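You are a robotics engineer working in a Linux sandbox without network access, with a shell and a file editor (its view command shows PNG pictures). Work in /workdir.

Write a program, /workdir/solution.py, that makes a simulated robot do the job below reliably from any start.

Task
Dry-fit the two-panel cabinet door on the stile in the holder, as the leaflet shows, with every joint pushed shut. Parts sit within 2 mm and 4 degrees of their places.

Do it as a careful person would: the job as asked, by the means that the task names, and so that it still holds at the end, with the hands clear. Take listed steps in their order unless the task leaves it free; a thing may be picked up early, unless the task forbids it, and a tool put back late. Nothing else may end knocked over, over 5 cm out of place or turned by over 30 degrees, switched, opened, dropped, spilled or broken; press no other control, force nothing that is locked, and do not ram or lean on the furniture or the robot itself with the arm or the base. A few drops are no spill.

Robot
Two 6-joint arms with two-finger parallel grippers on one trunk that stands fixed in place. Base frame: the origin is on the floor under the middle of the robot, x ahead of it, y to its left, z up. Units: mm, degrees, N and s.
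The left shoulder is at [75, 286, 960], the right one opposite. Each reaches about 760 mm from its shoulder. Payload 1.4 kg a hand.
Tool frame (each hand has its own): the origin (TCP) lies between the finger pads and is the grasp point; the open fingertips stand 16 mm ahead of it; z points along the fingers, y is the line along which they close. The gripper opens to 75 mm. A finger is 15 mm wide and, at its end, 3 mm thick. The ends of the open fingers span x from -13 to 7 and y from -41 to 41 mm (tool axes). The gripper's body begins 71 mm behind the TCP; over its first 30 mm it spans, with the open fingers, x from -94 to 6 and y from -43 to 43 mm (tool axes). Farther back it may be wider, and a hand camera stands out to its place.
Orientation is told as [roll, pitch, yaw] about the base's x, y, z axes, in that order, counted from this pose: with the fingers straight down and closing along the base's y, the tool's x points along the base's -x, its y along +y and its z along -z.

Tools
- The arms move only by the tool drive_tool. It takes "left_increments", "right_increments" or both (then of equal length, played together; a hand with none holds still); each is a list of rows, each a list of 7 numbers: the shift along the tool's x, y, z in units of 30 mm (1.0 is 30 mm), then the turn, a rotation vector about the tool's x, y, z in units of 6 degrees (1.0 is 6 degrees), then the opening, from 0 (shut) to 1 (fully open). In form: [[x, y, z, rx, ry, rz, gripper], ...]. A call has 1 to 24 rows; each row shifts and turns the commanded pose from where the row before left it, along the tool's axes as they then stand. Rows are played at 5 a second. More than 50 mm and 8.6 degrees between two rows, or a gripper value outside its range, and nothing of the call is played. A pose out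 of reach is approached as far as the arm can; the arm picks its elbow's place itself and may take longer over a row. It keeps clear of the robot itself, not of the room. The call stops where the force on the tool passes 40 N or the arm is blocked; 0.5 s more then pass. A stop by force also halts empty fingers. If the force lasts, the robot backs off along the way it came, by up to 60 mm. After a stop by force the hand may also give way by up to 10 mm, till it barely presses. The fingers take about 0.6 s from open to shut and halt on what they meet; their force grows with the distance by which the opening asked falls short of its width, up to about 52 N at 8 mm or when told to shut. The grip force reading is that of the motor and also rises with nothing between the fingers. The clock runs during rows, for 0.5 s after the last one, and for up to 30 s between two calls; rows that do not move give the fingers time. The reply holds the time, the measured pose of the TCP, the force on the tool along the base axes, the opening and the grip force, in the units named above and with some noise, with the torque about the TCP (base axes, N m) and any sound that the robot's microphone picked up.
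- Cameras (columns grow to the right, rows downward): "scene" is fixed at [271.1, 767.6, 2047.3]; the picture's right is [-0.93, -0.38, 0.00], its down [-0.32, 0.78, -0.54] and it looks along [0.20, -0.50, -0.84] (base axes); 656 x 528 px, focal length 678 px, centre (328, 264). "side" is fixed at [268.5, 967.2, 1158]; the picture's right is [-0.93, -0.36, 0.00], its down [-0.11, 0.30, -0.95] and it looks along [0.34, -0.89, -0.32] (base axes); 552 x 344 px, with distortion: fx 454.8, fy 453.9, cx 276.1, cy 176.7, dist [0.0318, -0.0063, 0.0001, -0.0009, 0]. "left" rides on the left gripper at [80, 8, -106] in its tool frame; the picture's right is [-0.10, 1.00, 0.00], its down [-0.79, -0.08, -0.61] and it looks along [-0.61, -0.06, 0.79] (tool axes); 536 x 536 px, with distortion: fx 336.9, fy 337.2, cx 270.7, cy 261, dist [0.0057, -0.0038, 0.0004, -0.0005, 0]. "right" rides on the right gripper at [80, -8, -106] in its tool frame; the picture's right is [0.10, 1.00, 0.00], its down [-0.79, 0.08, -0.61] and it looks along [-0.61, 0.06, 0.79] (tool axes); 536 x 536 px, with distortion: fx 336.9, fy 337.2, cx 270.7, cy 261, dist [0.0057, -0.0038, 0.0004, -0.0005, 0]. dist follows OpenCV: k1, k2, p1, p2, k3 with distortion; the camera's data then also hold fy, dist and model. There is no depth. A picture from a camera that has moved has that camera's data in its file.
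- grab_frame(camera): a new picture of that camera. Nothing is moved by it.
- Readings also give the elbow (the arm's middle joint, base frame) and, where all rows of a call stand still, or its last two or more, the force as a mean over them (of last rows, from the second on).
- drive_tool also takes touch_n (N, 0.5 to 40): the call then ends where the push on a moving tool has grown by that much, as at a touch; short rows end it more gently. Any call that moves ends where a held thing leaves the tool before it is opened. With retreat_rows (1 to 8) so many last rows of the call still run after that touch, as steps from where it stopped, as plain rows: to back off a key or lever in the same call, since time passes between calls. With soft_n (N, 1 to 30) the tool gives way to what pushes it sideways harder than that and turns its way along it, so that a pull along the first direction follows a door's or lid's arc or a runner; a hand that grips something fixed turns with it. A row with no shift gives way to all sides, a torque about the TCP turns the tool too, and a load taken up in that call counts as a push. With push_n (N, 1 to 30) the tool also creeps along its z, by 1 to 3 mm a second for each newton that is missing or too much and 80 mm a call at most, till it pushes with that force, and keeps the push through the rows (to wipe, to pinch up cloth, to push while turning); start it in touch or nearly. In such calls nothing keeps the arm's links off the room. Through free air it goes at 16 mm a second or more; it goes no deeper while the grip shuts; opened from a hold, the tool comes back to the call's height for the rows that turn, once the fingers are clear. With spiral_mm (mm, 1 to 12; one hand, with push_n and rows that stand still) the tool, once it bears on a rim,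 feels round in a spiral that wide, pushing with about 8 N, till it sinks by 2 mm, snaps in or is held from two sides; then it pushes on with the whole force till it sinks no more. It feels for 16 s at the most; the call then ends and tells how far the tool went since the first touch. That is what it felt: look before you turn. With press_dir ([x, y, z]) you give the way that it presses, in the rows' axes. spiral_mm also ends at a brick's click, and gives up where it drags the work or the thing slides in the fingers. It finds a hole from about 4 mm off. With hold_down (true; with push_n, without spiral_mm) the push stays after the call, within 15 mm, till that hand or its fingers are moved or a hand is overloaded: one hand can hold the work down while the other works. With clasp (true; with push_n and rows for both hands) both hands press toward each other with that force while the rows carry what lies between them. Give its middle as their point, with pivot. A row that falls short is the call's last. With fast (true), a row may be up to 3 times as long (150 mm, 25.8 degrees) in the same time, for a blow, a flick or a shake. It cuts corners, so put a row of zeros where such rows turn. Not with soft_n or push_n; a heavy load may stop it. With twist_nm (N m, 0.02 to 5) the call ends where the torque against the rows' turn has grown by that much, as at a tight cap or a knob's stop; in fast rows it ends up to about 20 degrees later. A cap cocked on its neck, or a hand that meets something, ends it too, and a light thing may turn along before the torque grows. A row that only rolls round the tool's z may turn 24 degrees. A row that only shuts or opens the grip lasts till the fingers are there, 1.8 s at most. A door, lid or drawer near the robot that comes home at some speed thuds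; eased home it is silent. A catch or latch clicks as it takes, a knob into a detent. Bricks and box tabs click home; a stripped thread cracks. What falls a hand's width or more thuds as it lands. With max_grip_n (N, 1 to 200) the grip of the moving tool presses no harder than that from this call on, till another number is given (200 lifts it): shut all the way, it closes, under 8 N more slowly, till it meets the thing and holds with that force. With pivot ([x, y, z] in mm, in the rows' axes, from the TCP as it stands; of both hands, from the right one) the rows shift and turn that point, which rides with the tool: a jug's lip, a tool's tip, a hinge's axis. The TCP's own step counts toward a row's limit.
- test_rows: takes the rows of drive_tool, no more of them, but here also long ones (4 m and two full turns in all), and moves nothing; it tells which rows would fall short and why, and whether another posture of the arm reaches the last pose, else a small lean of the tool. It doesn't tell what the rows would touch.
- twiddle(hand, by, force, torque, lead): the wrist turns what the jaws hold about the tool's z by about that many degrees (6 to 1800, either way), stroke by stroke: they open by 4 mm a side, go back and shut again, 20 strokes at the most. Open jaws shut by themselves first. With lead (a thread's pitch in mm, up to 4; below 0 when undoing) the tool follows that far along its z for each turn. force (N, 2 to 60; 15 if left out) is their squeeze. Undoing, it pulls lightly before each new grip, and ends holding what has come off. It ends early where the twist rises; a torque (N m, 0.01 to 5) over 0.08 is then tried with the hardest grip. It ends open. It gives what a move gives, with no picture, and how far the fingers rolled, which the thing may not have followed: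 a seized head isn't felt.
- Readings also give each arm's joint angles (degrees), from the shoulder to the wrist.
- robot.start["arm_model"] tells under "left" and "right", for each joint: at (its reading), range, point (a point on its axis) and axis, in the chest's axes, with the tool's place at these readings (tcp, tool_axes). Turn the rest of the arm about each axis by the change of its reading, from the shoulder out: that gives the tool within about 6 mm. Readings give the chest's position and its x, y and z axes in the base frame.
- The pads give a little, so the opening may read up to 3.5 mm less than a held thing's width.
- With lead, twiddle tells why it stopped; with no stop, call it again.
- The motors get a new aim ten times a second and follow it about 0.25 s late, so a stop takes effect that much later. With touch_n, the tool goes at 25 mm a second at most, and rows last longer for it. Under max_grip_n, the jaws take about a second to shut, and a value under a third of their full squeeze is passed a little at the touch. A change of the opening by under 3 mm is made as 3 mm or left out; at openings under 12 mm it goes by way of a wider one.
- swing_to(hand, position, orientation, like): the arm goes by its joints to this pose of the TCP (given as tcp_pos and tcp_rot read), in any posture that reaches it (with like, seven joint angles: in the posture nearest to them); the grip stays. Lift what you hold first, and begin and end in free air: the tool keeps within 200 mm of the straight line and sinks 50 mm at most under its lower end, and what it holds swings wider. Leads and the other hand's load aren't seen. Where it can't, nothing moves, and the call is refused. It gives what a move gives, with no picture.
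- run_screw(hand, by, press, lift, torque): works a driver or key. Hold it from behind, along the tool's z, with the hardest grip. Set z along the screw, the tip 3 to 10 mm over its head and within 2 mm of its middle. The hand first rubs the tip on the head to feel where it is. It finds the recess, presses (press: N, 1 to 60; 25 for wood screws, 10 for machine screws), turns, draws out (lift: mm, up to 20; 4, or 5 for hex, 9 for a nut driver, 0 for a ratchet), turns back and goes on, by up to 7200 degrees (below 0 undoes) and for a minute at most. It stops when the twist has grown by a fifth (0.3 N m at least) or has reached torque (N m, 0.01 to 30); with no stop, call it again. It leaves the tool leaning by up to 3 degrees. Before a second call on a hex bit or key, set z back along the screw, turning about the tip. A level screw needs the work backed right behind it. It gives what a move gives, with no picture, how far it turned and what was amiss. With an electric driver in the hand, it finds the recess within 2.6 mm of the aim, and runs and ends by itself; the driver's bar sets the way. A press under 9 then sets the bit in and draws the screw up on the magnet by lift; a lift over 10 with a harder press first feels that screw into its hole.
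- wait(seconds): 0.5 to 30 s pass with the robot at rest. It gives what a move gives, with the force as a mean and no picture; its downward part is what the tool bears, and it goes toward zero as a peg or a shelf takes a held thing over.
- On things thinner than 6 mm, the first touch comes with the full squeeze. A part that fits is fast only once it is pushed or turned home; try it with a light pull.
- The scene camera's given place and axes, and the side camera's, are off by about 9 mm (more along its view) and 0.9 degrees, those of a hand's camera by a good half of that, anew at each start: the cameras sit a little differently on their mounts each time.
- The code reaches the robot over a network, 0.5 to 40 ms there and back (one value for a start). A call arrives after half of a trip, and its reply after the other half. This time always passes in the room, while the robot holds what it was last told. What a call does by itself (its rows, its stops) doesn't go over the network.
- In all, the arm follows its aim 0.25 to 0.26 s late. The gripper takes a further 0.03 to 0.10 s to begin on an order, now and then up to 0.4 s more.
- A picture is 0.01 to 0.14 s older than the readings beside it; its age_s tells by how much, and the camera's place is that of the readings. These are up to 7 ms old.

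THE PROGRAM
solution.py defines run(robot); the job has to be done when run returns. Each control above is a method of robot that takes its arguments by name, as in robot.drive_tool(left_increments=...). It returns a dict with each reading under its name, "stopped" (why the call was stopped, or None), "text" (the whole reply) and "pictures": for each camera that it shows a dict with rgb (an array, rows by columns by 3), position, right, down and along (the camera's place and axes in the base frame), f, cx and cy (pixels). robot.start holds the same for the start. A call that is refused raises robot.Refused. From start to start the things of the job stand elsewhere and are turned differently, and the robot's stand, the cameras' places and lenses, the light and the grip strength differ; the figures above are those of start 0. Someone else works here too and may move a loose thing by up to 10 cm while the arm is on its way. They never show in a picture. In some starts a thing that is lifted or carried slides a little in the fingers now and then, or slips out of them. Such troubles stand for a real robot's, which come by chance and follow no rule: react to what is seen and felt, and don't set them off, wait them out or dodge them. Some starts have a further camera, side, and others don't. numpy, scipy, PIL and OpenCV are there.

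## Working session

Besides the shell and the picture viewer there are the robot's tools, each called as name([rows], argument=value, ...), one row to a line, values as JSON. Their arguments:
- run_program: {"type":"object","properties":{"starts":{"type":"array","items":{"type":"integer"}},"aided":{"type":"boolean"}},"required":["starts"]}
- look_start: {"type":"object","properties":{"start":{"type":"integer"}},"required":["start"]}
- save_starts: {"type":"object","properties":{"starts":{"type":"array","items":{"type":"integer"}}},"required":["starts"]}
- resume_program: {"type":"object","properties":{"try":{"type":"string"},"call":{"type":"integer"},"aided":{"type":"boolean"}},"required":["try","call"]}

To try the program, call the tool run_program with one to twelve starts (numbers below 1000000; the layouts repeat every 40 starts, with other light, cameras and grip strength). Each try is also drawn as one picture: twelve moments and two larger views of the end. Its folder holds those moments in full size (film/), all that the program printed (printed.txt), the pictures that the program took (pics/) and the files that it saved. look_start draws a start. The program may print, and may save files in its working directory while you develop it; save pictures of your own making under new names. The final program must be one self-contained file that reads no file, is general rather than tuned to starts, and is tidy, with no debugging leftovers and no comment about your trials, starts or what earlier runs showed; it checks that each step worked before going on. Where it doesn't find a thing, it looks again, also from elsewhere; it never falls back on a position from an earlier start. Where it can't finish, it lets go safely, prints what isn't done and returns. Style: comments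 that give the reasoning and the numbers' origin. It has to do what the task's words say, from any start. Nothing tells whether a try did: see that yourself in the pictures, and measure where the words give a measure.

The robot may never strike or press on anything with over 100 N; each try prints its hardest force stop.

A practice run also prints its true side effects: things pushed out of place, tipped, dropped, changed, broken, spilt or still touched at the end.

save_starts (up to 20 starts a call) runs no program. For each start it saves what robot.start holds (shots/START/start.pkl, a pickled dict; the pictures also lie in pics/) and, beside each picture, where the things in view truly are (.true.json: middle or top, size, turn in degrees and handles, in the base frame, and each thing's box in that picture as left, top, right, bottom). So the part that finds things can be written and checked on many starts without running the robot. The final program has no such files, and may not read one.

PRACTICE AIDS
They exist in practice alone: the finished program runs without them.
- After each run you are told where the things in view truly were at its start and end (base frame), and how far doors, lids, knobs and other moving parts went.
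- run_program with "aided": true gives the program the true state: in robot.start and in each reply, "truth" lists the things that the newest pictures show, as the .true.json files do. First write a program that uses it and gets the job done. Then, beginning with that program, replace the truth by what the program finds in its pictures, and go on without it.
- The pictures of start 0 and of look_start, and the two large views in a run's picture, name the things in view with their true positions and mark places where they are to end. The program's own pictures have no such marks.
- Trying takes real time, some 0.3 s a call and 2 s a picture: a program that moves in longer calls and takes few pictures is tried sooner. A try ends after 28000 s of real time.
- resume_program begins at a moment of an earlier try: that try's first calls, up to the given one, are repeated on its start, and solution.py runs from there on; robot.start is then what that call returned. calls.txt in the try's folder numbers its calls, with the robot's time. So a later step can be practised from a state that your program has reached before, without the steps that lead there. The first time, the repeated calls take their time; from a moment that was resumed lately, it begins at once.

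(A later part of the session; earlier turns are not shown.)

```bash
cd /workdir; cat src/i_skills.py
```

```text
# ---------------------------------------------------------------------------
# Taking a part, and passing it from hand to hand
# ---------------------------------------------------------------------------

def clamp(arm, part, width):
    """Shuts the jaws and, if they close on the part, notes how it must now lie between them."""
    before = part.T
    arm.jaws(0)
    if not -4.5 < arm.width - width < 2.5:
        raise Setback(f"the jaws did not close on the {part.name}")
    arm.other.held, part.carrier, part.examined, part.jammed = None, None, False, False
    arm.held, arm.grasp, arm.gripped, arm.failures = part, squared(inv(before) @ arm.tool()), width, 0


def glance(cell, arm):
    """The hand's own camera mostly tells well enough how a part lies in its jaws."""
    fit = cell.look([arm], [cell.in_jaws(arm)], 20)
    arm.held.examined = fit.support([arm.held])[0] > GOOD


def check_grip(cell, arm):
    """The other hand looks at a held part from the side, as it may have slid far in the jaws."""
    part, results = arm.held, []
    with contextlib.suppress(NoWay):
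        gap = cell.gaps(arm, arm.q)
        arm.move(shift(-25 * (8 < gap < 40), 0, 40 * (gap < 40)) @ arm.tool())
    with contextlib.suppress(NoWay):
        cell.watch(arm.other, apply(part.T, part.shape.vertices), across=arm.tool()[:3, ::2].T,
                   ranges=(260, 340, 420))
    views, grasp = [cell.view(hand) for hand in cell.arms], arm.grasp
    for x, z, angle in zip(*grid(*[(0, -30, 30)] * 3)):
        arm.grasp = tipped(grasp, grasp[:3, 1], angle) @ shift(x, 0, z)
        if (np.abs(apply(arm.grasp, PINCH)) < part.shape.half + 10).all():
            fit = Fit(views, [part], cell.bodies, [cell.in_jaws(arm, 12, 12)]
                      + [in_space(view, 1.5, 0.4) for view in views], 45)
            wrong = part.kind.lopsided and groove_contrast(cell, views, part) < -0.06
            results.append((fit.evidence([part]), inv(part.T @ TWIST if wrong else part.T) @ arm.tool()))
            good = fit.support()[0] > GOOD + 0.1
            fit.place(0 * fit.x)
            if good:
                break
    arm.grasp = max(results, key=lambda result: result[0], default=(0, grasp))[1]
    say('check grip', np.array([e for e, _ in results]), log6(inv(grasp) @ arm.grasp))
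    part.examined = cell.look(cell.arms, [cell.in_jaws(arm)], 12, views).found
    if not part.examined:
        arm.grasp = grasp
        arm.carry()


def close_in(cell, arm, goal, approach, freedoms, least=0.38):
    """Brings the fingers to a goal in two stages, each after a look; trays show only faintly."""
    for stop, mm, reach in ((approach - 21, 8, 30), (0, 2, 10)):
        cell.locate([arm], freedoms(mm), reach, least)
        off = log6(inv(goal()) @ arm.tool())[:3]
        if norm(off[:2]) > 3:
            arm.move(goal() @ shift(z=off[2]))
        arm.settle(goal() @ shift(z=-stop))


def take(cell, plan, part):
    arm, grasp = plan.arm, plan.grasp

    def goal():
        return plan.approach.pose(arm, part, grasp)

    cell.park(arm.other)
    arm.jaws(plan.approach.opening(grasp.width))
    cell.travel(arm, goal() @ shift(z=-grasp.approach))
    cell.group(part)[0].examined = False        # until the close look has borne it out
    close_in(cell, arm, goal, grasp.approach, lambda mm: cell.loose(part, mm))
    cell.group(part)[0].examined = True
    lifted = shift(z=part.kind.lift) @ goal()
    clamp(arm, part, grasp.width)
    say('clamped', arm.width, log6(inv(grasp.T) @ arm.grasp))
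    arm.move(lifted)
    glance(cell, arm)
    say('lifted', part.examined, part.T[:3, 3], part.T[:3, 0], part.T[:3, 2], [t for t in true(cell, part.name) if norm(t[0] - part.T[:3, 3]) < 60])


def hand_over(cell, plan, part):
    giver, taker, taken = plan.arm, plan.arm.other, plan.taken
    if ball_gap(giver.balls(giver.solve(plan.meeting @ giver.grasp)[0]), ARM_RADII,
                taker.balls(), ARM_RADII) < 60:
        cell.park(taker)
    cell.travel(giver, plan.meeting @ giver.grasp)
    taker.jaws(min(taken.width + 16, OPEN))
    cell.travel(taker, part.T @ taken.T @ shift(z=-taken.approach))
    close_in(cell, taker, lambda: part.T @ taken.T, taken.approach,
             lambda mm: [in_space(part, mm, mm / 2)], 0.56)
    clamp(taker, part, taken.width)
    draw_back(giver, part)
    glance(cell, taker)


def put_down(cell, arm):
    """Lays the held part on a free spot of the bench, as flat as the grasp allows."""
    part, count = arm.held, 3000
    R = (rz(cell.rng.uniform(0, 360, count)) @ rx(15 * cell.rng.integers(24, size=count))
         @ ry(90 * cell.rng.integers(4, size=count)))
    places = cell.holder.T[:3, 3] + cell.rng.uniform((-190, -500, 0), (100, 500, 0), (count, 3))
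    places[:, 2] = TABLE + np.abs(R[:, 2]) @ part.shape.half
    T = pose(R, places)
    q, leeway = arm.solve(np.array([T, shift(z=30) @ T]) @ arm.grasp)
    i = np.flatnonzero(leeway.min(0) > 5)
    room = body_gap(apply(T[i], part.kind.balls), part.kind.radii, cell.obstacles(part), bench=False)
    gap = body_gap(arm.balls(q[0, i], arm.width + 14), ARM_RADII, cell.obstacles(part))
    cost = places[i, 2] / 5 - room / 20 + cramp(np.minimum(gap, room - 8), leeway.min(0)[i])
    if not np.isfinite(cost).any():
        raise Setback(f"there is no room to put the {part.name} down")
    goal = T[i[cost.argmin()]] @ arm.grasp
    cell.park(arm.other)
    cell.travel(arm, shift(z=30) @ goal)
    arm.move(shift(z=-2) @ goal, speed=4)
    arm.held, part.examined = None, False
    arm.relax()
    draw_back(arm, part)


def draw_back(arm, part):
    arm.jaws(arm.width + 15)
    arm.move(arm.tool() @ shift(z=-part.kind.way_out(arm.grasp) - 3))


def trailings(cell, part):
    """Ways to drag a part by a spot near its end: their cost, the spot's track and the part's new pose.

    It trails like a cart whose axle is a quarter of its length from the other end. It is the
    easier to grip the more it points at a shoulder, as the hand can then come at it aslant.
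    """
    start, half, long = part.T, part.shape.half.max(), part.shape.half.argmax()
    top = apply(start, part.shape.vertices)[:, 2].max()
    for end, angle, length in itertools.product((-1, 1), range(-120, 121, 20), (40, 70, 100, 140, 190)):
        lever, way = end * start[:3, long] * (1, 1, 0), np.linspace(0, length, 6)
        spot, steps = np.append((start[:3, 3] + 0.75 * half * lever)[:2], top), np.outer(way, rz(angle) @ lever)
        left = 2 * np.arctan(np.tan(angle * DEG / 2) * np.exp(-way / (1.25 * half))) / DEG
        places = pose(EYE, steps) @ about(spot, rz(angle - left)) @ start
        # It may brush the holder, which is screwed down.
        room = np.minimum(*(body_gap(apply(places, part.kind.balls), part.kind.radii, things, bench=False) + more
                            for things, more in ((cell.obstacles(part, cell.holder), 0), ([cell.holder], 14))))
        if room.min() >= min(room[0] - 3, 6) and places[-1, 0, 3] > cell.centre[0] - 190:
            part.T = places[-1]
            line = apply(part.T, np.outer(np.linspace(-half, half, 5), EYE[long]))
            far = norm(np.abs(line[:, :2]) - (60, 300)).min()
            cost = min(pick_cost(cell, part), 5) + max(far - 560, 0) / 50 + length / 200
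            part.T = start
            yield cost, spot + steps, places[-1]


def lowest_tip(R):
    """The point of the shut fingertips that bears when the hand is so turned.

    It is set a little short, as the tips' end holds better on a narrow top than their flank.
    """
    tip = corners((-4.5, -2.5, 16), (3.5, 2.5, 16))
    low = np.exp(-(R @ tip.T)[..., 2, :] / 0.5)
    return (low / low.sum(-1, keepdims=True)) @ tip


def draw_near(cell, part):
    """Drags a part that no hand can grip, with the shut fingertips bearing on its top."""
    heading, pitch, roll = grid(range(-60, 61, 15), range(0, 71, 10), range(-90, 91, 45))
    R, things = rz(heading) @ ry(-pitch) @ DOWN @ rz(roll), cell.obstacles(part)
    for _, track, place in sorted(trailings(cell, part), key=lambda option: option[0]):
        hands = pose(R, track[:, None] - (R @ lowest_tip(R)[..., None])[..., 0])
        poses = np.array([*shift(z=35) @ hands[::5], *shift(z=-10) @ hands[[0, 2, 5]]])
        costs = [strain(arm, poses, 0, things) + pitch / 70 + np.abs(roll) / 300 for arm in cell.arms]
        if np.min(costs) < 1.8 + 0.3 * cell.setbacks:
            break
    else:
        raise NoWay(f"no hand reaches the {part.name}")
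    arm, hand = np.unravel_index(np.argmin(costs), np.shape(costs))
    arm, hands, start = cell.arms[arm], hands[:, hand], part.T
    say('draw near', arm.name, track[0], track[-1], pitch[hand], log6(place))
    cell.park(arm.other)
    cell.shut(arm)
    cell.travel(arm, shift(z=35) @ hands[0])
    part.examined = False
    cell.locate([arm], cell.loose(part, 8), 30, 0.38)
    hands = part.T @ inv(start) @ hands
    arm.settle(shift(z=4) @ hands[0])
    # The tips hold better than the bench does, so the harder they bear the surer they drag.
    arm.move(hands[0], speed=3, force=-4 * Z, point=16 * Z)
    arm.through(list(arm.solve(hands[1:])[0]), 6, force=2 * unit(track[-1] - track[0]) - 4 * Z, point=16 * Z)
    part.T = place
    arm.move(shift(z=35) @ hands[-1])


# ---------------------------------------------------------------------------
# Sliding the stand round where no hand gets in line with its panels, and back again
# ---------------------------------------------------------------------------

GRIP_RADIUS = 75.0      # of the stand's friction on the bench: 50 if spread evenly, 90 at the corners
IN_PLACE = 0.85         # of the 50 mm and 30 degrees that the stand may end out of place
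# Grips on a panel's upright edges, deep enough to hold when they come at a slant.
HANDLES = np.array([flip @ T for flip in HALF_TURNS[:2] for T, _, _ in
                    grips(1, [(42, 0, z) for z in (0, 30, 58)], fan(-X, 1, (-6, -20, -35)), 3)])


class Stroke:
    """A push with the shut fingertips along `way` at a spot on the stand's side, in the stand's frame.

    The stand turns about a fixed pivot through the poses `path`, and the hand turns with it.
    """

    TIPS = np.array([0, 0, 14.0])

    def __init__(self, spot, way, length):
        self.spot, self.way, self.length, lever = spot, way, length, np.cross(spot, way)[2]
        pivot, angle = np.cross(Z, way) * GRIP_RADIUS ** 2 / lever, length * lever / (GRIP_RADIUS ** 2 + lever ** 2)
        self.path = about(pivot, rz(np.linspace(0, angle / DEG, 5)))

    def short_of(self, hand):
        return shift(*-22 * self.way) @ hand

    def choose_hand(self, cell, stand):
        """The cost of this push, with the arm and the hand's pose that are best for it."""
        group = cell.group(stand)
        others, places = cell.obstacles(*group), stand.T @ self.path
        heading, dip, roll = grid(np.arctan2(self.way[1], self.way[0]) / DEG + np.arange(-45, 46, 15),
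                                  (25, 35, 45, 60, 75), range(-90, 91, 45))
        R = rz(heading) @ ry(dip - 90) @ DOWN @ rz(roll)
        hands = pose(R, self.spot - R @ self.TIPS)
        start = stand.T @ self.short_of(hands)
        pushing = np.array([*(places[::2, None] @ hands), places[-1] @ hands @ shift(z=-40)])
        costs = [strain(arm, np.array([start @ shift(z=-40), start]), 0, others + group)
                 + strain(arm, pushing, 0, others) for arm in cell.arms]
        arm, hand = np.unravel_index(np.argmin(costs), np.shape(costs))
        return np.min(costs) if slides_freely(places, others) else np.inf, cell.arms[arm], hands[hand]

    def play(self, cell, stand, arm, hand):
        cell.park(arm.other)
        cell.shut(arm)
        cell.travel(arm, stand.T @ self.short_of(hand) @ shift(z=-40))
        stand.examined = False
        close_in(cell, arm, lambda: stand.T @ self.short_of(hand), 40, lambda mm: cell.loose(stand, mm))
        places = stand.T @ self.path
        # It takes about 1 N to slide the empty stand.
        arm.through(list(arm.solve(places @ hand)[0]), 6, point=self.TIPS, force=places[2, :3, :3] @ self.way)
        slide_to(cell, stand, places[-1])
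        say('stroke', self.length, log6(stand.T), log6(inv(stand.T @ hand) @ arm.tool()))
        arm.move(shift(*-8 * stand.T[:3, :3] @ self.way) @ arm.tool() @ shift(z=-35))


STROKES = [Stroke(STAND.half * (side * EYE[axis] + end * EYE[1 - axis]) + 4 * Z, rz(slant) @ EYE[axis] * -side,
                  length) for axis, side, end, slant, length in itertools.product(
                      (0, 1), (-1, 1), (-0.8, -0.5, -0.2, 0.2, 0.5, 0.8), (-15, 0, 15), (15, 25, 38, 52, 70))]


def displacement(home, T):
    way = log6(inv(home) @ T)
    return np.maximum(norm(way[..., :2]) / 50, np.abs((way[..., 5] + 90) % 180 - 90) / 30)


def stand_room(places, others):
    rim = np.column_stack(grid(np.linspace(-65, 65, 6), np.linspace(-40, 40, 4), [0]))
    return body_gap(apply(places, rim), np.full(len(rim), 12), others, bench=False)


def slides_freely(places, others):
    room = stand_room(places, others)
    return room.min() >= min(room[0], 6)


def slide_to(cell, stand, T):
    """Notes that the stand has slid to about T; it has to be looked at again."""
    level = pose(rz(np.arctan2(T[1, 0], T[0, 0]) / DEG), (*T[:2, 3], stand.T[2, 3]))
    motion, stand.examined = level @ inv(stand.T), False
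    for body in cell.group(stand):
        body.T = motion @ body.T


def plan_drag(cell, stand, home):
    """An arm, a panel and a handle on it, the slant at which that is reached, and the stand's new place."""
    group = cell.group(stand)
    others, slants = cell.obstacles(*group), np.arange(-60, 61, 7.5)
    x, y, angle = cell.rng.normal((-18, 0, 0), (26, 20, 30), (1500, 3)).T
    places = shift(x, y) @ home @ pose(rz(angle))
    places = places[stand_room(places, others) > 8]
    handles = np.array([inv(stand.T) @ upward(panel.T) @ HANDLES for panel in group[1:]])
    held = {arm: strain(arm, places[None, :, None, None] @ handles, 26, others) for arm in cell.arms}
    # A place is good if all panels are easy to take there, and it is near the old one, or else one
    # push away from the robot brings the stand back.
    pushed = displacement(home, places[:, None] @ np.array([stroke.path[-1] for stroke in STROKES]))
    pushed[places[:, 0, :3] @ np.array([stroke.way for stroke in STROKES]).T < 0.6] = np.inf
    out = displacement(home, places)
    worth = np.minimum(*held.values()).min(2).sum(1) + np.where(
        out < IN_PLACE - 0.05, 0.2 * out, 0.3 + 0.1 * out + np.maximum(pushed.min(1) - 0.5, 0))
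    options = []
    for arm in cell.arms:
        first = tipped(stand.T @ handles, Z, slants[:, None, None, None])
        costs = (strain(arm, np.array([first, first @ shift(z=-42)]), 48, cell.obstacles())
                 + (slants[:, None, None] / 90) ** 2 + HANDLES[:, 2, 3] / 600)      # high up, it tips
        for s, p, h in np.argwhere(np.isfinite(costs)):
            way = log6(inv(first[s, p, h]) @ places @ handles[p, h])
            total = costs[s, p, h] + worth + held[arm][:, p, h] / 2 + norm(way * (1, 1, 1, 2, 2, 2)) / 800
            options += [(total[n], arm, p, h, slants[s], first[s, p, h], way[n]) for n in cheapest(total, 6)]
    for cost, arm, p, h, slant, first, way in sorted(options, key=lambda option: option[0])[:300]:
        path = first @ exp6(np.linspace(0, way, 5))
        swept = np.vstack([tipped(stand.T @ handles[p, h], Z, np.linspace(0, slant, 4)[:, None]), path])
        if slides_freely(swept @ inv(handles[p, h]), others) and np.isfinite(strain(arm, path[:, None], 6, others)):
            say('drag %.2f' % cost, arm.name, p, log6(HANDLES[h]), slant, log6(inv(home) @ path[-1] @ inv(handles[p, h])))
            return arm, group[1 + p], HANDLES[h], slant, path[-1] @ inv(handles[p, h])
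    raise NoWay("the stand cannot be slid round")


def bring_round(cell, stand):
    """Pinches a panel's edge at a slant, which turns the stand into line, and drags it by that."""
    arm, panel, handle, slant, place = plan_drag(cell, stand, cell.displaced.setdefault(stand, stand.T))

    def goal():
        return tipped(upward(panel.T) @ handle, Z, slant)

    cell.park(arm.other)
    arm.jaws(48)
    cell.travel(arm, goal() @ shift(z=-42))
    stand.examined = False
    close_in(cell, arm, goal, 42, lambda mm: cell.loose(panel, mm))
    grip = inv(stand.T) @ upward(panel.T) @ handle
    for opening in (30, 22, 14, 0):
        arm.jaws(opening)
        say('pinch', arm.width, arm.force)
    if abs(arm.width - 5) > 3:
        raise Setback("the jaws did not close on the panel")
    try:
        way = (place @ grip - arm.tool())[:3, 3] * (1, 1, 0)
        arm.move(place @ grip, speed=6, force=way / max(norm(way), 15) * 2)     # 2 N slide it
        arm.relax()
    finally:
        slide_to(cell, stand, arm.tool() @ inv(grip))
    say('dragged', log6(inv(place) @ stand.T), arm.force)
    arm.jaws(26)
    arm.move(arm.tool() @ shift(z=-42))


def push_toward(cell, stand, home):
    """Plays the stroke that leaves the stand nearest to its place."""
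    best, choice = np.inf, None
    for stroke in STROKES:
        left = displacement(home, stand.T @ stroke.path[-1]) + stroke.length / 300
        if left < min(best, displacement(home, stand.T)):
            cost, arm, hand = stroke.choose_hand(cell, stand)
            if left + cost / 2 < best:
                best, choice = left + cost / 2, (stroke, arm, hand)
    if not choice:
        raise NoWay("no hand reaches where the stand has to be pushed")
    stroke, arm, hand = choice
    say('poke', '%.2f' % best, arm.name, stroke.length, stroke.way, stroke.spot, log6(hand))
    stroke.play(cell, stand, arm, hand)


def put_back(cell):
    for stand, home in cell.displaced.items():
        for _ in range(5):
            survey(cell)
            if stand not in cell.bodies:
                raise Setback("the stand is not found")
            say('put back', '%.2f' % displacement(home, stand.T), log6(inv(home) @ stand.T))
            if displacement(home, stand.T) < IN_PLACE:
                break
            push_toward(cell, stand, home)
        else:
            raise Setback("the stand does not go back to its place")
```

```bash
cd /workdir; cat src/g_cell.py
```

```text
# ---------------------------------------------------------------------------
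# The work cell: what is known of the things, looking at them, and getting past them
# ---------------------------------------------------------------------------

SOFT = 0.5                              # less support than this: not seen where it was expected
GOOD = 0.68                             # with more support, no better place is looked for
ASKEW = 2.5                             # a rail that leans by more degrees has to be set upright
MIDDLE = np.array([575.0, 0])           # of where a holder can be that both arms reach
# Where an arm waits: beside its shoulder or, if it would there hide the bench, farther back.
PARKS = np.array([(-85, 0, 88, 80, 90, 0), (-140, 40, 50, 80, 90, 0)], float)


def tipped(T, axis, angle, centre=None):
    """Tool poses turned about an axis through their pinch, or through another centre."""
    R = exp6(np.concatenate([0 * axis * angle, axis * angle], -1))[..., :3, :3]
    centre = apply(T, PINCH) if centre is None else centre
    return pose(R, centre - (R @ centre[..., None])[..., 0]) @ T


def squared(grasp):
    """The nearest grasp at which both pads lie flat on the part."""
    closing = grasp[:3, 1]
    axis = EYE[np.abs(closing).argmax()] * np.sign(closing[np.abs(closing).argmax()])
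    grasp = tipped(grasp, unit(np.cross(closing, axis)), angle_between(closing, axis))
    return shift(*-axis * (axis @ grasp[:3, 3])) @ grasp


@functools.lru_cache(maxsize=8)
def zones(x, y, tall):
    """The room that the arms keep out of, for a holder at x and y."""
    # The robot's own trunk, other people's benches on both sides, odds and ends along the back.
    boxes = [((-150, -460, 0), (160, 460, 850)), ((x + 300, y - 650, 0), (x + 900, y + 650, 1500))] + [
        ((x - 300, y + side * 650, 0), (x + 500, y + side * 1400, 930)) for side in (-1, 1)]
    if tall:    # the leaflet stands behind the holder; the panels' stand may be nearer
        boxes += [((x + near, y - 650, 0), (x + 300, y + 650, top)) for near, top in ((40, 1010), (-100, 890))]
    return [Body("zone", block_shape(2 * half), shift(*middle))
            for middle, half in (bounds(corners(*box)) for box in boxes)]


class Cell:
    def __init__(self, robot):
        self.robot, self.bodies = robot, []
        self.left, self.right = self.arms = [Arm(robot, name) for name in ("left", "right")]
        self.left.other, self.right.other = self.right, self.left
        self.rng = np.random.default_rng(1)
        self.holder, self.door = None, []       # door: the parts that are in their seats
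        self.seats = []
        self.scene = None                       # the scene camera's pose, once known
        self.setbacks = 0                       # at the present step
        self.missing = kit()                    # groups of bodies whose place is not known
        self.mirages = []                       # names and places of finds that may have been false
        self.displaced = {}                     # where things stood that have to be put back
        eye = np.array(robot.start["pictures"]["scene"]["position"], float)
        sights = unit(np.column_stack(grid(range(350, 801, 50), range(-550, 551, 50), [TABLE])) - eye)
        for arm in self.arms:
            balls = arm.balls(PARKS[0]) - eye
            hidden = (norm(balls) ** 2 - (sights @ balls.T) ** 2 < (ARM_RADII + 10) ** 2).any(1)
            arm.parked = PARKS[int(hidden.mean() > 0.02)]

    @property
    def centre(self):
        return self.holder.T[:2, 3] if self.holder else MIDDLE

    @property
    def fixed(self):
        return [self.holder, *self.door] if self.holder else []

    def group(self, body):
        """A body by itself, or a tray followed by all that stands in it."""
        tray = body.carrier or body
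        return [tray] + [other for other in self.bodies if other.carrier is tray]

    def leaders(self):
        return [body for body in self.bodies if not body.carrier and body not in self.fixed]

    def lose(self, body):
        group = self.group(body)
        group[0].examined = False
        for bodies in (self.bodies, self.door):
            bodies[:] = [other for other in bodies if other not in group]
        self.missing.append(group)

    def open_seats(self):
        return [seat for seat in self.seats if seat.part not in self.door]

    def seat(self, seat, part, flip):
        """From now on the part counts as a piece of the door, with the axes of its seat."""
        seat.part, part.T, part.examined = part, seat.snap(part.T @ inv(flip)), True
        self.door.append(part)

    def hand_with(self, part):
        return next((arm for arm in self.arms if arm.held is part), None)

    # -- looking

    def picture(self, camera):
        view = View(self.robot.grab_frame(camera=camera)["pictures"][camera])
        view.screens = [arm.screen() for arm in self.arms]
        if camera == "scene":
            view.screens += TRUNK + self.left.link_screens() + self.right.link_screens()
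        return view

    def view(self, arm):
        view = self.picture(arm.name)
        view.T = arm.tool() @ arm.mount
        return view

    def look(self, arms, freedoms=(), reach=12, views=None, least=SOFT, widths=(1,)):
        """Fits the hand cameras, and what the freedoms set free, to new pictures.

        While the fit is not good, the vital freedoms are widened by the next of the `widths`.
        Nothing is changed unless their bodies were found, or are out of sight.
        """
        views = views or [self.view(arm) for arm in arms]
        freed = [body for freedom in freedoms for body in freedom.members]
        vital, trials = [freedom.members for freedom in freedoms if freedom.vital], []
        for width in widths:
            cameras = [Freedom([view] + [arm.held] * bool(arm.held), view.T, arm.camera_doubt())
                       for arm, view in zip(arms, views)]
            widened = [Freedom(f.members, f.frame, f.spread * (width if f.vital else 1)) for f in freedoms]
            fit = Fit(views, list(dict.fromkeys(self.fixed + freed)), self.bodies, widened + cameras,
                      reach * width ** 0.8)
            worst = min([fit.support()[0] * (fit.support()[1] > 8)] + [
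                share for share, length in map(fit.support, vital) if length > 5])
            trials.append((fit.evidence(None) - 5 * np.log(width), worst, fit, fit.x, cameras))
            fit.place(0 * fit.x)
            if worst > GOOD:
                break
        _, worst, fit, x, cameras = max(trials, key=lambda trial: (trial[1] > least, trial[0]))
        fit.found = worst > least
        if not fit.found:
            return fit
        fit.place(x)
        for arm, view, camera in zip(arms, views, cameras):
            share, length = fit.support(self.fixed, view)
            if share > 0.6 and length > 60:
                arm.learn(view.T, fit.covariance(camera))
            arm.fix(view.T)
        for arm in self.arms:
            if arm.held:
                arm.grasp = inv(arm.held.T) @ arm.tool() if arm.held in freed else arm.grasp
        return fit

    def locate(self, arms, freedoms, reach=12, least=SOFT):
        """A look that has to succeed."""
        fit = self.look(arms, freedoms, reach, None, least, (1, 2, 4))
        if not fit.found:
            raise Setback(f"the {freedoms[0].members[0].name} is not where it should be")
        return fit.views

    def resting(self, body, mm):
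        """A loose thing can slide on the bench; so can a tray, with all that stands in it."""
        group = self.group(body)
        return Freedom(group, pose(EYE, group[0].T[:3, 3]), [mm, mm, 0.4, 0.3, 0.3, mm / 3])

    def loose(self, body, mm):
        """As above; besides, a part in a tray has 1.5 mm of play, and leans by up to 6 degrees."""
        return [self.resting(body, mm)] + [
            Freedom([part], part.T @ shift(z=8 - part.shape.half[2]),
                    [1, 0.4, 0.3, min(mm / 2, 4), 0.3, 0.3], vital=part is body)
            for part in self.group(body)[1:] if part is body or part.shape is PANEL]

    def lean(self, rail):
        return log6(inv(self.door[0].T) @ rail.part.T @ inv(rail.offset))[3]

    def rocking(self):
        """The freedoms of the door so far, once the play in it is set back to its middle.

        It has about 1 mm along the holder. The rails right themselves, unless the panels' weight
        keeps them leaning.
        """
        seated = [seat for seat in self.seats if seat.part in self.door]
        rails = [seat for seat in seated if seat.part.name == "rail"]
        offsets = [inv(seat.T) @ seat.snap(seat.part.T) for seat in seated]
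        offsets[0] = offsets[0] @ shift(np.clip((inv(self.holder.T) @ self.door[0].T)[0, 3], -1.2, 1.2))
        leans = {rail: self.lean(rail) for rail in rails if abs(self.lean(rail)) > ASKEW}
        for seat, offset in zip(seated, offsets):
            seat.part.T = seat.T @ offset
            if seat in leans:
                seat.part.T = self.door[0].T @ about(22.5 * Z, rx(leans[seat])) @ seat.offset
        freedoms = [Freedom(list(self.door), self.holder.T @ shift(z=-22.5),
                            [0.6, 0.25, 0.3, 0.4, 0.1, 0.08], vital=False)]
        groups = [[seat.part for seat in seated if seat is rail or seat.rails == [rail]]
                  for rail in rails] + [[seat.part] for seat in seated if len(seat.rails) > 1]
        for group in groups:
            foot = self.door[0].T @ shift((inv(self.door[0].T) @ group[0].T)[0, 3], 0, 22.5)
            freedoms.append(Freedom(group, foot, [0.5, 0.3, 0, 1.0, 0, 35 / group[0].shape.half[0]],
                                    vital=False))
        if groups:
            freedoms.append(Freedom(sum(groups, []), self.door[0].T @ shift(z=22.5), [0, 0, 0, 2, 0, 0]))
        return freedoms

    @staticmethod
    def in_jaws(arm, mm=2.5, degrees=5.0):
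        """A gripped part can slide along the pads and turn about the line of closing."""
        arm.grasp = squared(arm.grasp)
        arm.carry()
        return Freedom([arm.held], arm.tool() @ shift(*PINCH), [mm, 0.4, mm, 0.8, degrees, 0.8])

    # -- getting about

    def obstacles(self, *but):
        """While something tall is missing, all the room that it might take up is kept out of."""
        tall = any(body.shape is LEAFLET or body.shape is PANEL and body.carrier
                   for group in self.missing for body in group)
        return [body for body in self.bodies if body not in but] + zones(*self.centre, tall)

    def gaps(self, arm, q, opening=None, but=()):
        """How far the arm, and what it holds, stays clear of all else in these postures."""
        balls, other = arm.balls(q, opening), arm.other.balls()
        things = self.obstacles(arm.held, *but)
        gap = np.minimum(body_gap(balls, ARM_RADII, things),
                         ball_gap(balls, ARM_RADII, other, ARM_RADII))
        if arm.held:
            kind = arm.held.kind
            part = apply(arm.tool(q) @ inv(arm.grasp), kind.balls)
            own = slice(len(HAND_BALLS), None)
            gap = np.minimum.reduce([
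                gap, body_gap(part, kind.radii, things), ball_gap(part, kind.radii, other, ARM_RADII),
                ball_gap(part, kind.radii, balls[..., own, :], ARM_RADII[own])])
        return gap

    def route(self, arm, goal):
        """The shortest clear way over a few likely stops; its legs are only checked when needed."""
        ends = np.array([arm.q, goal])
        tools, end_gaps = arm.tool(ends), self.gaps(arm, ends)

        def clear(q):
            # The soft arm strays by about 10 mm on the way; near the ends less room must do.
            away = norm(arm.tool(q)[:, None, :3, 3] - tools[:, :3, 3])
            needed = np.minimum((end_gaps - 2 + 0.25 * away).min(1), 20 if arm.sightings else 45)
            return self.gaps(arm, q) > needed

        stops = [shift(back, 0, up) @ tools @ shift(z=out) for back, up, out in
                 ((0, 50, 0), (0, 0, -60), (-40, 110, 0), (-90, 60, 0), (-90, 190, 0))]
        stops, leeway = arm.solve(np.vstack(stops))
        stops = stops[leeway > 2]
        for count in (0, 60, 200):
            share = self.rng.uniform(size=(count, 6))
            extra = ends[0] + share * (ends[1] - ends[0]) + self.rng.normal(size=(count, 6)) * 22
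            nodes = np.clip(np.vstack([stops, extra - (0, 15, 0, 0, 0, 0)]), LOW + 4, HIGH - 4)
            nodes[:, 2] = np.maximum(nodes[:, 2], 22)
            nodes = np.vstack([ends, nodes[clear(nodes)]]) if len(nodes) else ends
            length = norm((nodes[:, None] - nodes) * (8, 8, 6, 4, 3, 2)) + 30
            checked = set()
            for _ in range(150):
                total, before = dijkstra(length, indices=1, return_predecessors=True)
                if np.isinf(total[0]):
                    break
                way = [0]
                while way[-1] != 1:
                    way.append(before[way[-1]])
                for a, b in set(zip(way, way[1:])) - checked:
                    leg = np.linspace(nodes[a], nodes[b], int(length[a, b] / 18) + 2)[1:-1]
                    if not clear(leg).all():
                        length[a, b] = length[b, a] = np.inf
                        break
                    checked.add((a, b))
                else:
                    return list(nodes[way[1:]])
        raise NoWay(f"the {arm.name} arm finds no clear way")

    def travel(self, arm, T):
        arm.local = np.eye(4)
        arm.carry()
        goal, leeway = arm.solve(T)
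        if leeway < -3:
            raise NoWay(f"the {arm.name} arm does not reach")
        arm.through(self.route(arm, np.clip(goal, LOW, HIGH)), 24 if arm.held else 32, free=True)

    def shut(self, arm):
        """Shuts an empty hand, where nothing can get between its fingers."""
        if self.gaps(arm, arm.q, 0) < 4:
            self.park(arm)
        arm.jaws(0)
        if arm.width > 4:
            arm.jaws(arm.width + 16)
            raise Setback(f"something is between the {arm.name} fingers")

    def park(self, arm):
        if norm(arm.q - arm.parked) > 12:
            arm.local = np.eye(4)
            self.travel(arm, arm.tool(arm.parked))

    def watch(self, arm, points, avoid=(), across=(), fresh=(), dips=(8, 22, 36, 50, 65),
              ranges=(190, 260, 340)):
        """Takes the arm's camera to where it sees the points, off the other arm's postures `avoid`.

        A line of sight at right angles to the ways `across` is preferred, and a posture unlike the
        postures `fresh`.
        """
        middle = points.mean(0)
        heading, dip, spin, far = grid(range(-100, 101, 20), dips, range(-90, 91, 45), ranges)
        # The fingers fill the picture's lower half, so the points go 16 degrees above its middle.
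        sight = rz(heading) @ ry(dip)
        upside_down = np.array([[0, 0, 1], [1, 0, 0], [0, 1, 0]])
        cameras = pose(sight @ upside_down @ rz(spin) @ rx(-16),
                       middle - far[:, None] * sight[..., 0])
        q, leeway = arm.solve(cameras @ inv(arm.mount))
        cost = far / 200 + np.abs(spin) / 400 + norm(q - arm.q) / 400
        for way in across:
            cost += 1.5 * np.abs(sight[..., 0] @ way)
        for posture in fresh:
            cost += 3 * np.exp(-(norm(q - posture) / 60) ** 2)
        index = np.flatnonzero(leeway > 10)
        index = index[self.gaps(arm, q[index]) > (22 if arm.sightings else 55)]
        other, screens = arm.other, [arm.other.screen()]
        walls = [body for body in self.fixed if not overlaps(points, [body])]
        for posture in avoid:
            index = index[ball_gap(arm.balls(q[index]), ARM_RADII, *other.laden(posture, OPEN)) > 30]
            screens = [Body("hand", screens[0].shape, other.tool(posture))]
        local = apply(inv(cameras), points)
        slope = local[..., :2] / np.maximum(local[..., 2:], 1)
        seen = (np.abs(slope) < 0.72).all(2) & (slope[..., 1] < -0.05)
        index = index[np.argsort((cost - 5 * seen.mean(1))[index])][:120]
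        for i in index:
            seen[i] &= first_hit(cameras[i, :3, 3], points, screens + walls) > 1
        for i in index[np.argsort((cost - 5 * seen.mean(1))[index])][:15:3]:
            with contextlib.suppress(NoWay):
                return self.travel(arm, cameras[i] @ inv(arm.mount))
        raise NoWay(f"the {arm.name} arm finds no place to look from")

    def attend(self, arm, poses, points, swaying=False):
        """Brings the arm to the first of its poses, with the other hand watching from the side.

        Where something `swaying` has to be met, what counts most is to see across the door.
        """
        # The robot also keeps the aims of a hard push clear of the other arm.
        q, _ = arm.solve(np.array(poses))
        pushing = q[-1] + arm.lead(q[-1], -Z * min(35, LONGEST_LEAD / arm.give(q[-1])))
        sight = (poses[0] @ arm.mount)[:3, 2]
        watch = functools.partial(self.watch, arm.other, points, [pushing, (pushing + q[-1]) / 2, *q],
                                  [2 * X, sight / 2] if swaying else [sight])
        try:
            watch()
            self.travel(arm, poses[0])
        except NoWay as e:
            say('NOWAY', e)
            with contextlib.suppress(NoWay):
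                self.park(arm.other)
            self.travel(arm, poses[0])
            with contextlib.suppress(NoWay):
                watch()

    # -- the cameras on the hands

    def find_fingers(self, arm):
        """Locates the camera on its mount from the fingertips, seen dark against the wall."""
        for pitch, heading in ((78, -10), (88, -35), (70, 10), (95, 0)):
            self.travel(arm, pose(rz(heading * arm.side) @ ry(-pitch) @ DOWN,
                                  (450, 300 * arm.side, 1120)))
            mounts = []
            for opening in (45, OPEN):
                arm.jaws(opening)
                mounts.append(mount_from_tips(self.picture(arm.name), arm.side, opening))
            if np.abs(log6(inv(mounts[0]) @ mounts[1])).max() < 1.5:
                arm.mount, arm.mounted = mounts[1], True
                return
        raise Setback(f"the {arm.name} camera does not show its fingertips")


def mount_from_tips(view, side, width):
    """The camera's pose in the tool's frame that puts both fingertips where the picture has them."""
    view.T = nominal = camera_mount(side)
    tips = np.array([(FINGERTIP + width / 2 * Y) * (1, sign, 1) for sign in (-1, 1)])
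    seen = []
    for tip in tips:
        # A window round the tip, enlarged five times and turned so that the tip points up.
        at, beside = view.project(np.array([tip, tip + Y]))
        right = unit(beside - at)
        up = np.array([right[1], -right[0]])
        v, u = np.mgrid[-45:45:0.2, -45:45:0.2]
        where = (at + u[..., None] * right - v[..., None] * up).astype(np.float32)
        grey = cv2.remap(view.channels[..., 0], where, None, cv2.INTER_CUBIC)
        dark = grey < (np.percentile(grey, 3) + np.percentile(grey, 60)) / 2
        top = np.argmax(dark.any(1))
        seen.append(where[top, int(np.flatnonzero(dark[top:top + 7].any(0)).mean()) if dark.any()
                          else 0])

    def misses(x):
        view.T = nominal @ exp6([*x[:3], 0, 0, x[3]])
        return np.append((view.project(tips) - seen).ravel(), x[3] / 5)

    misses(least_squares(misses, np.zeros(4)).x)
    return view.T
```

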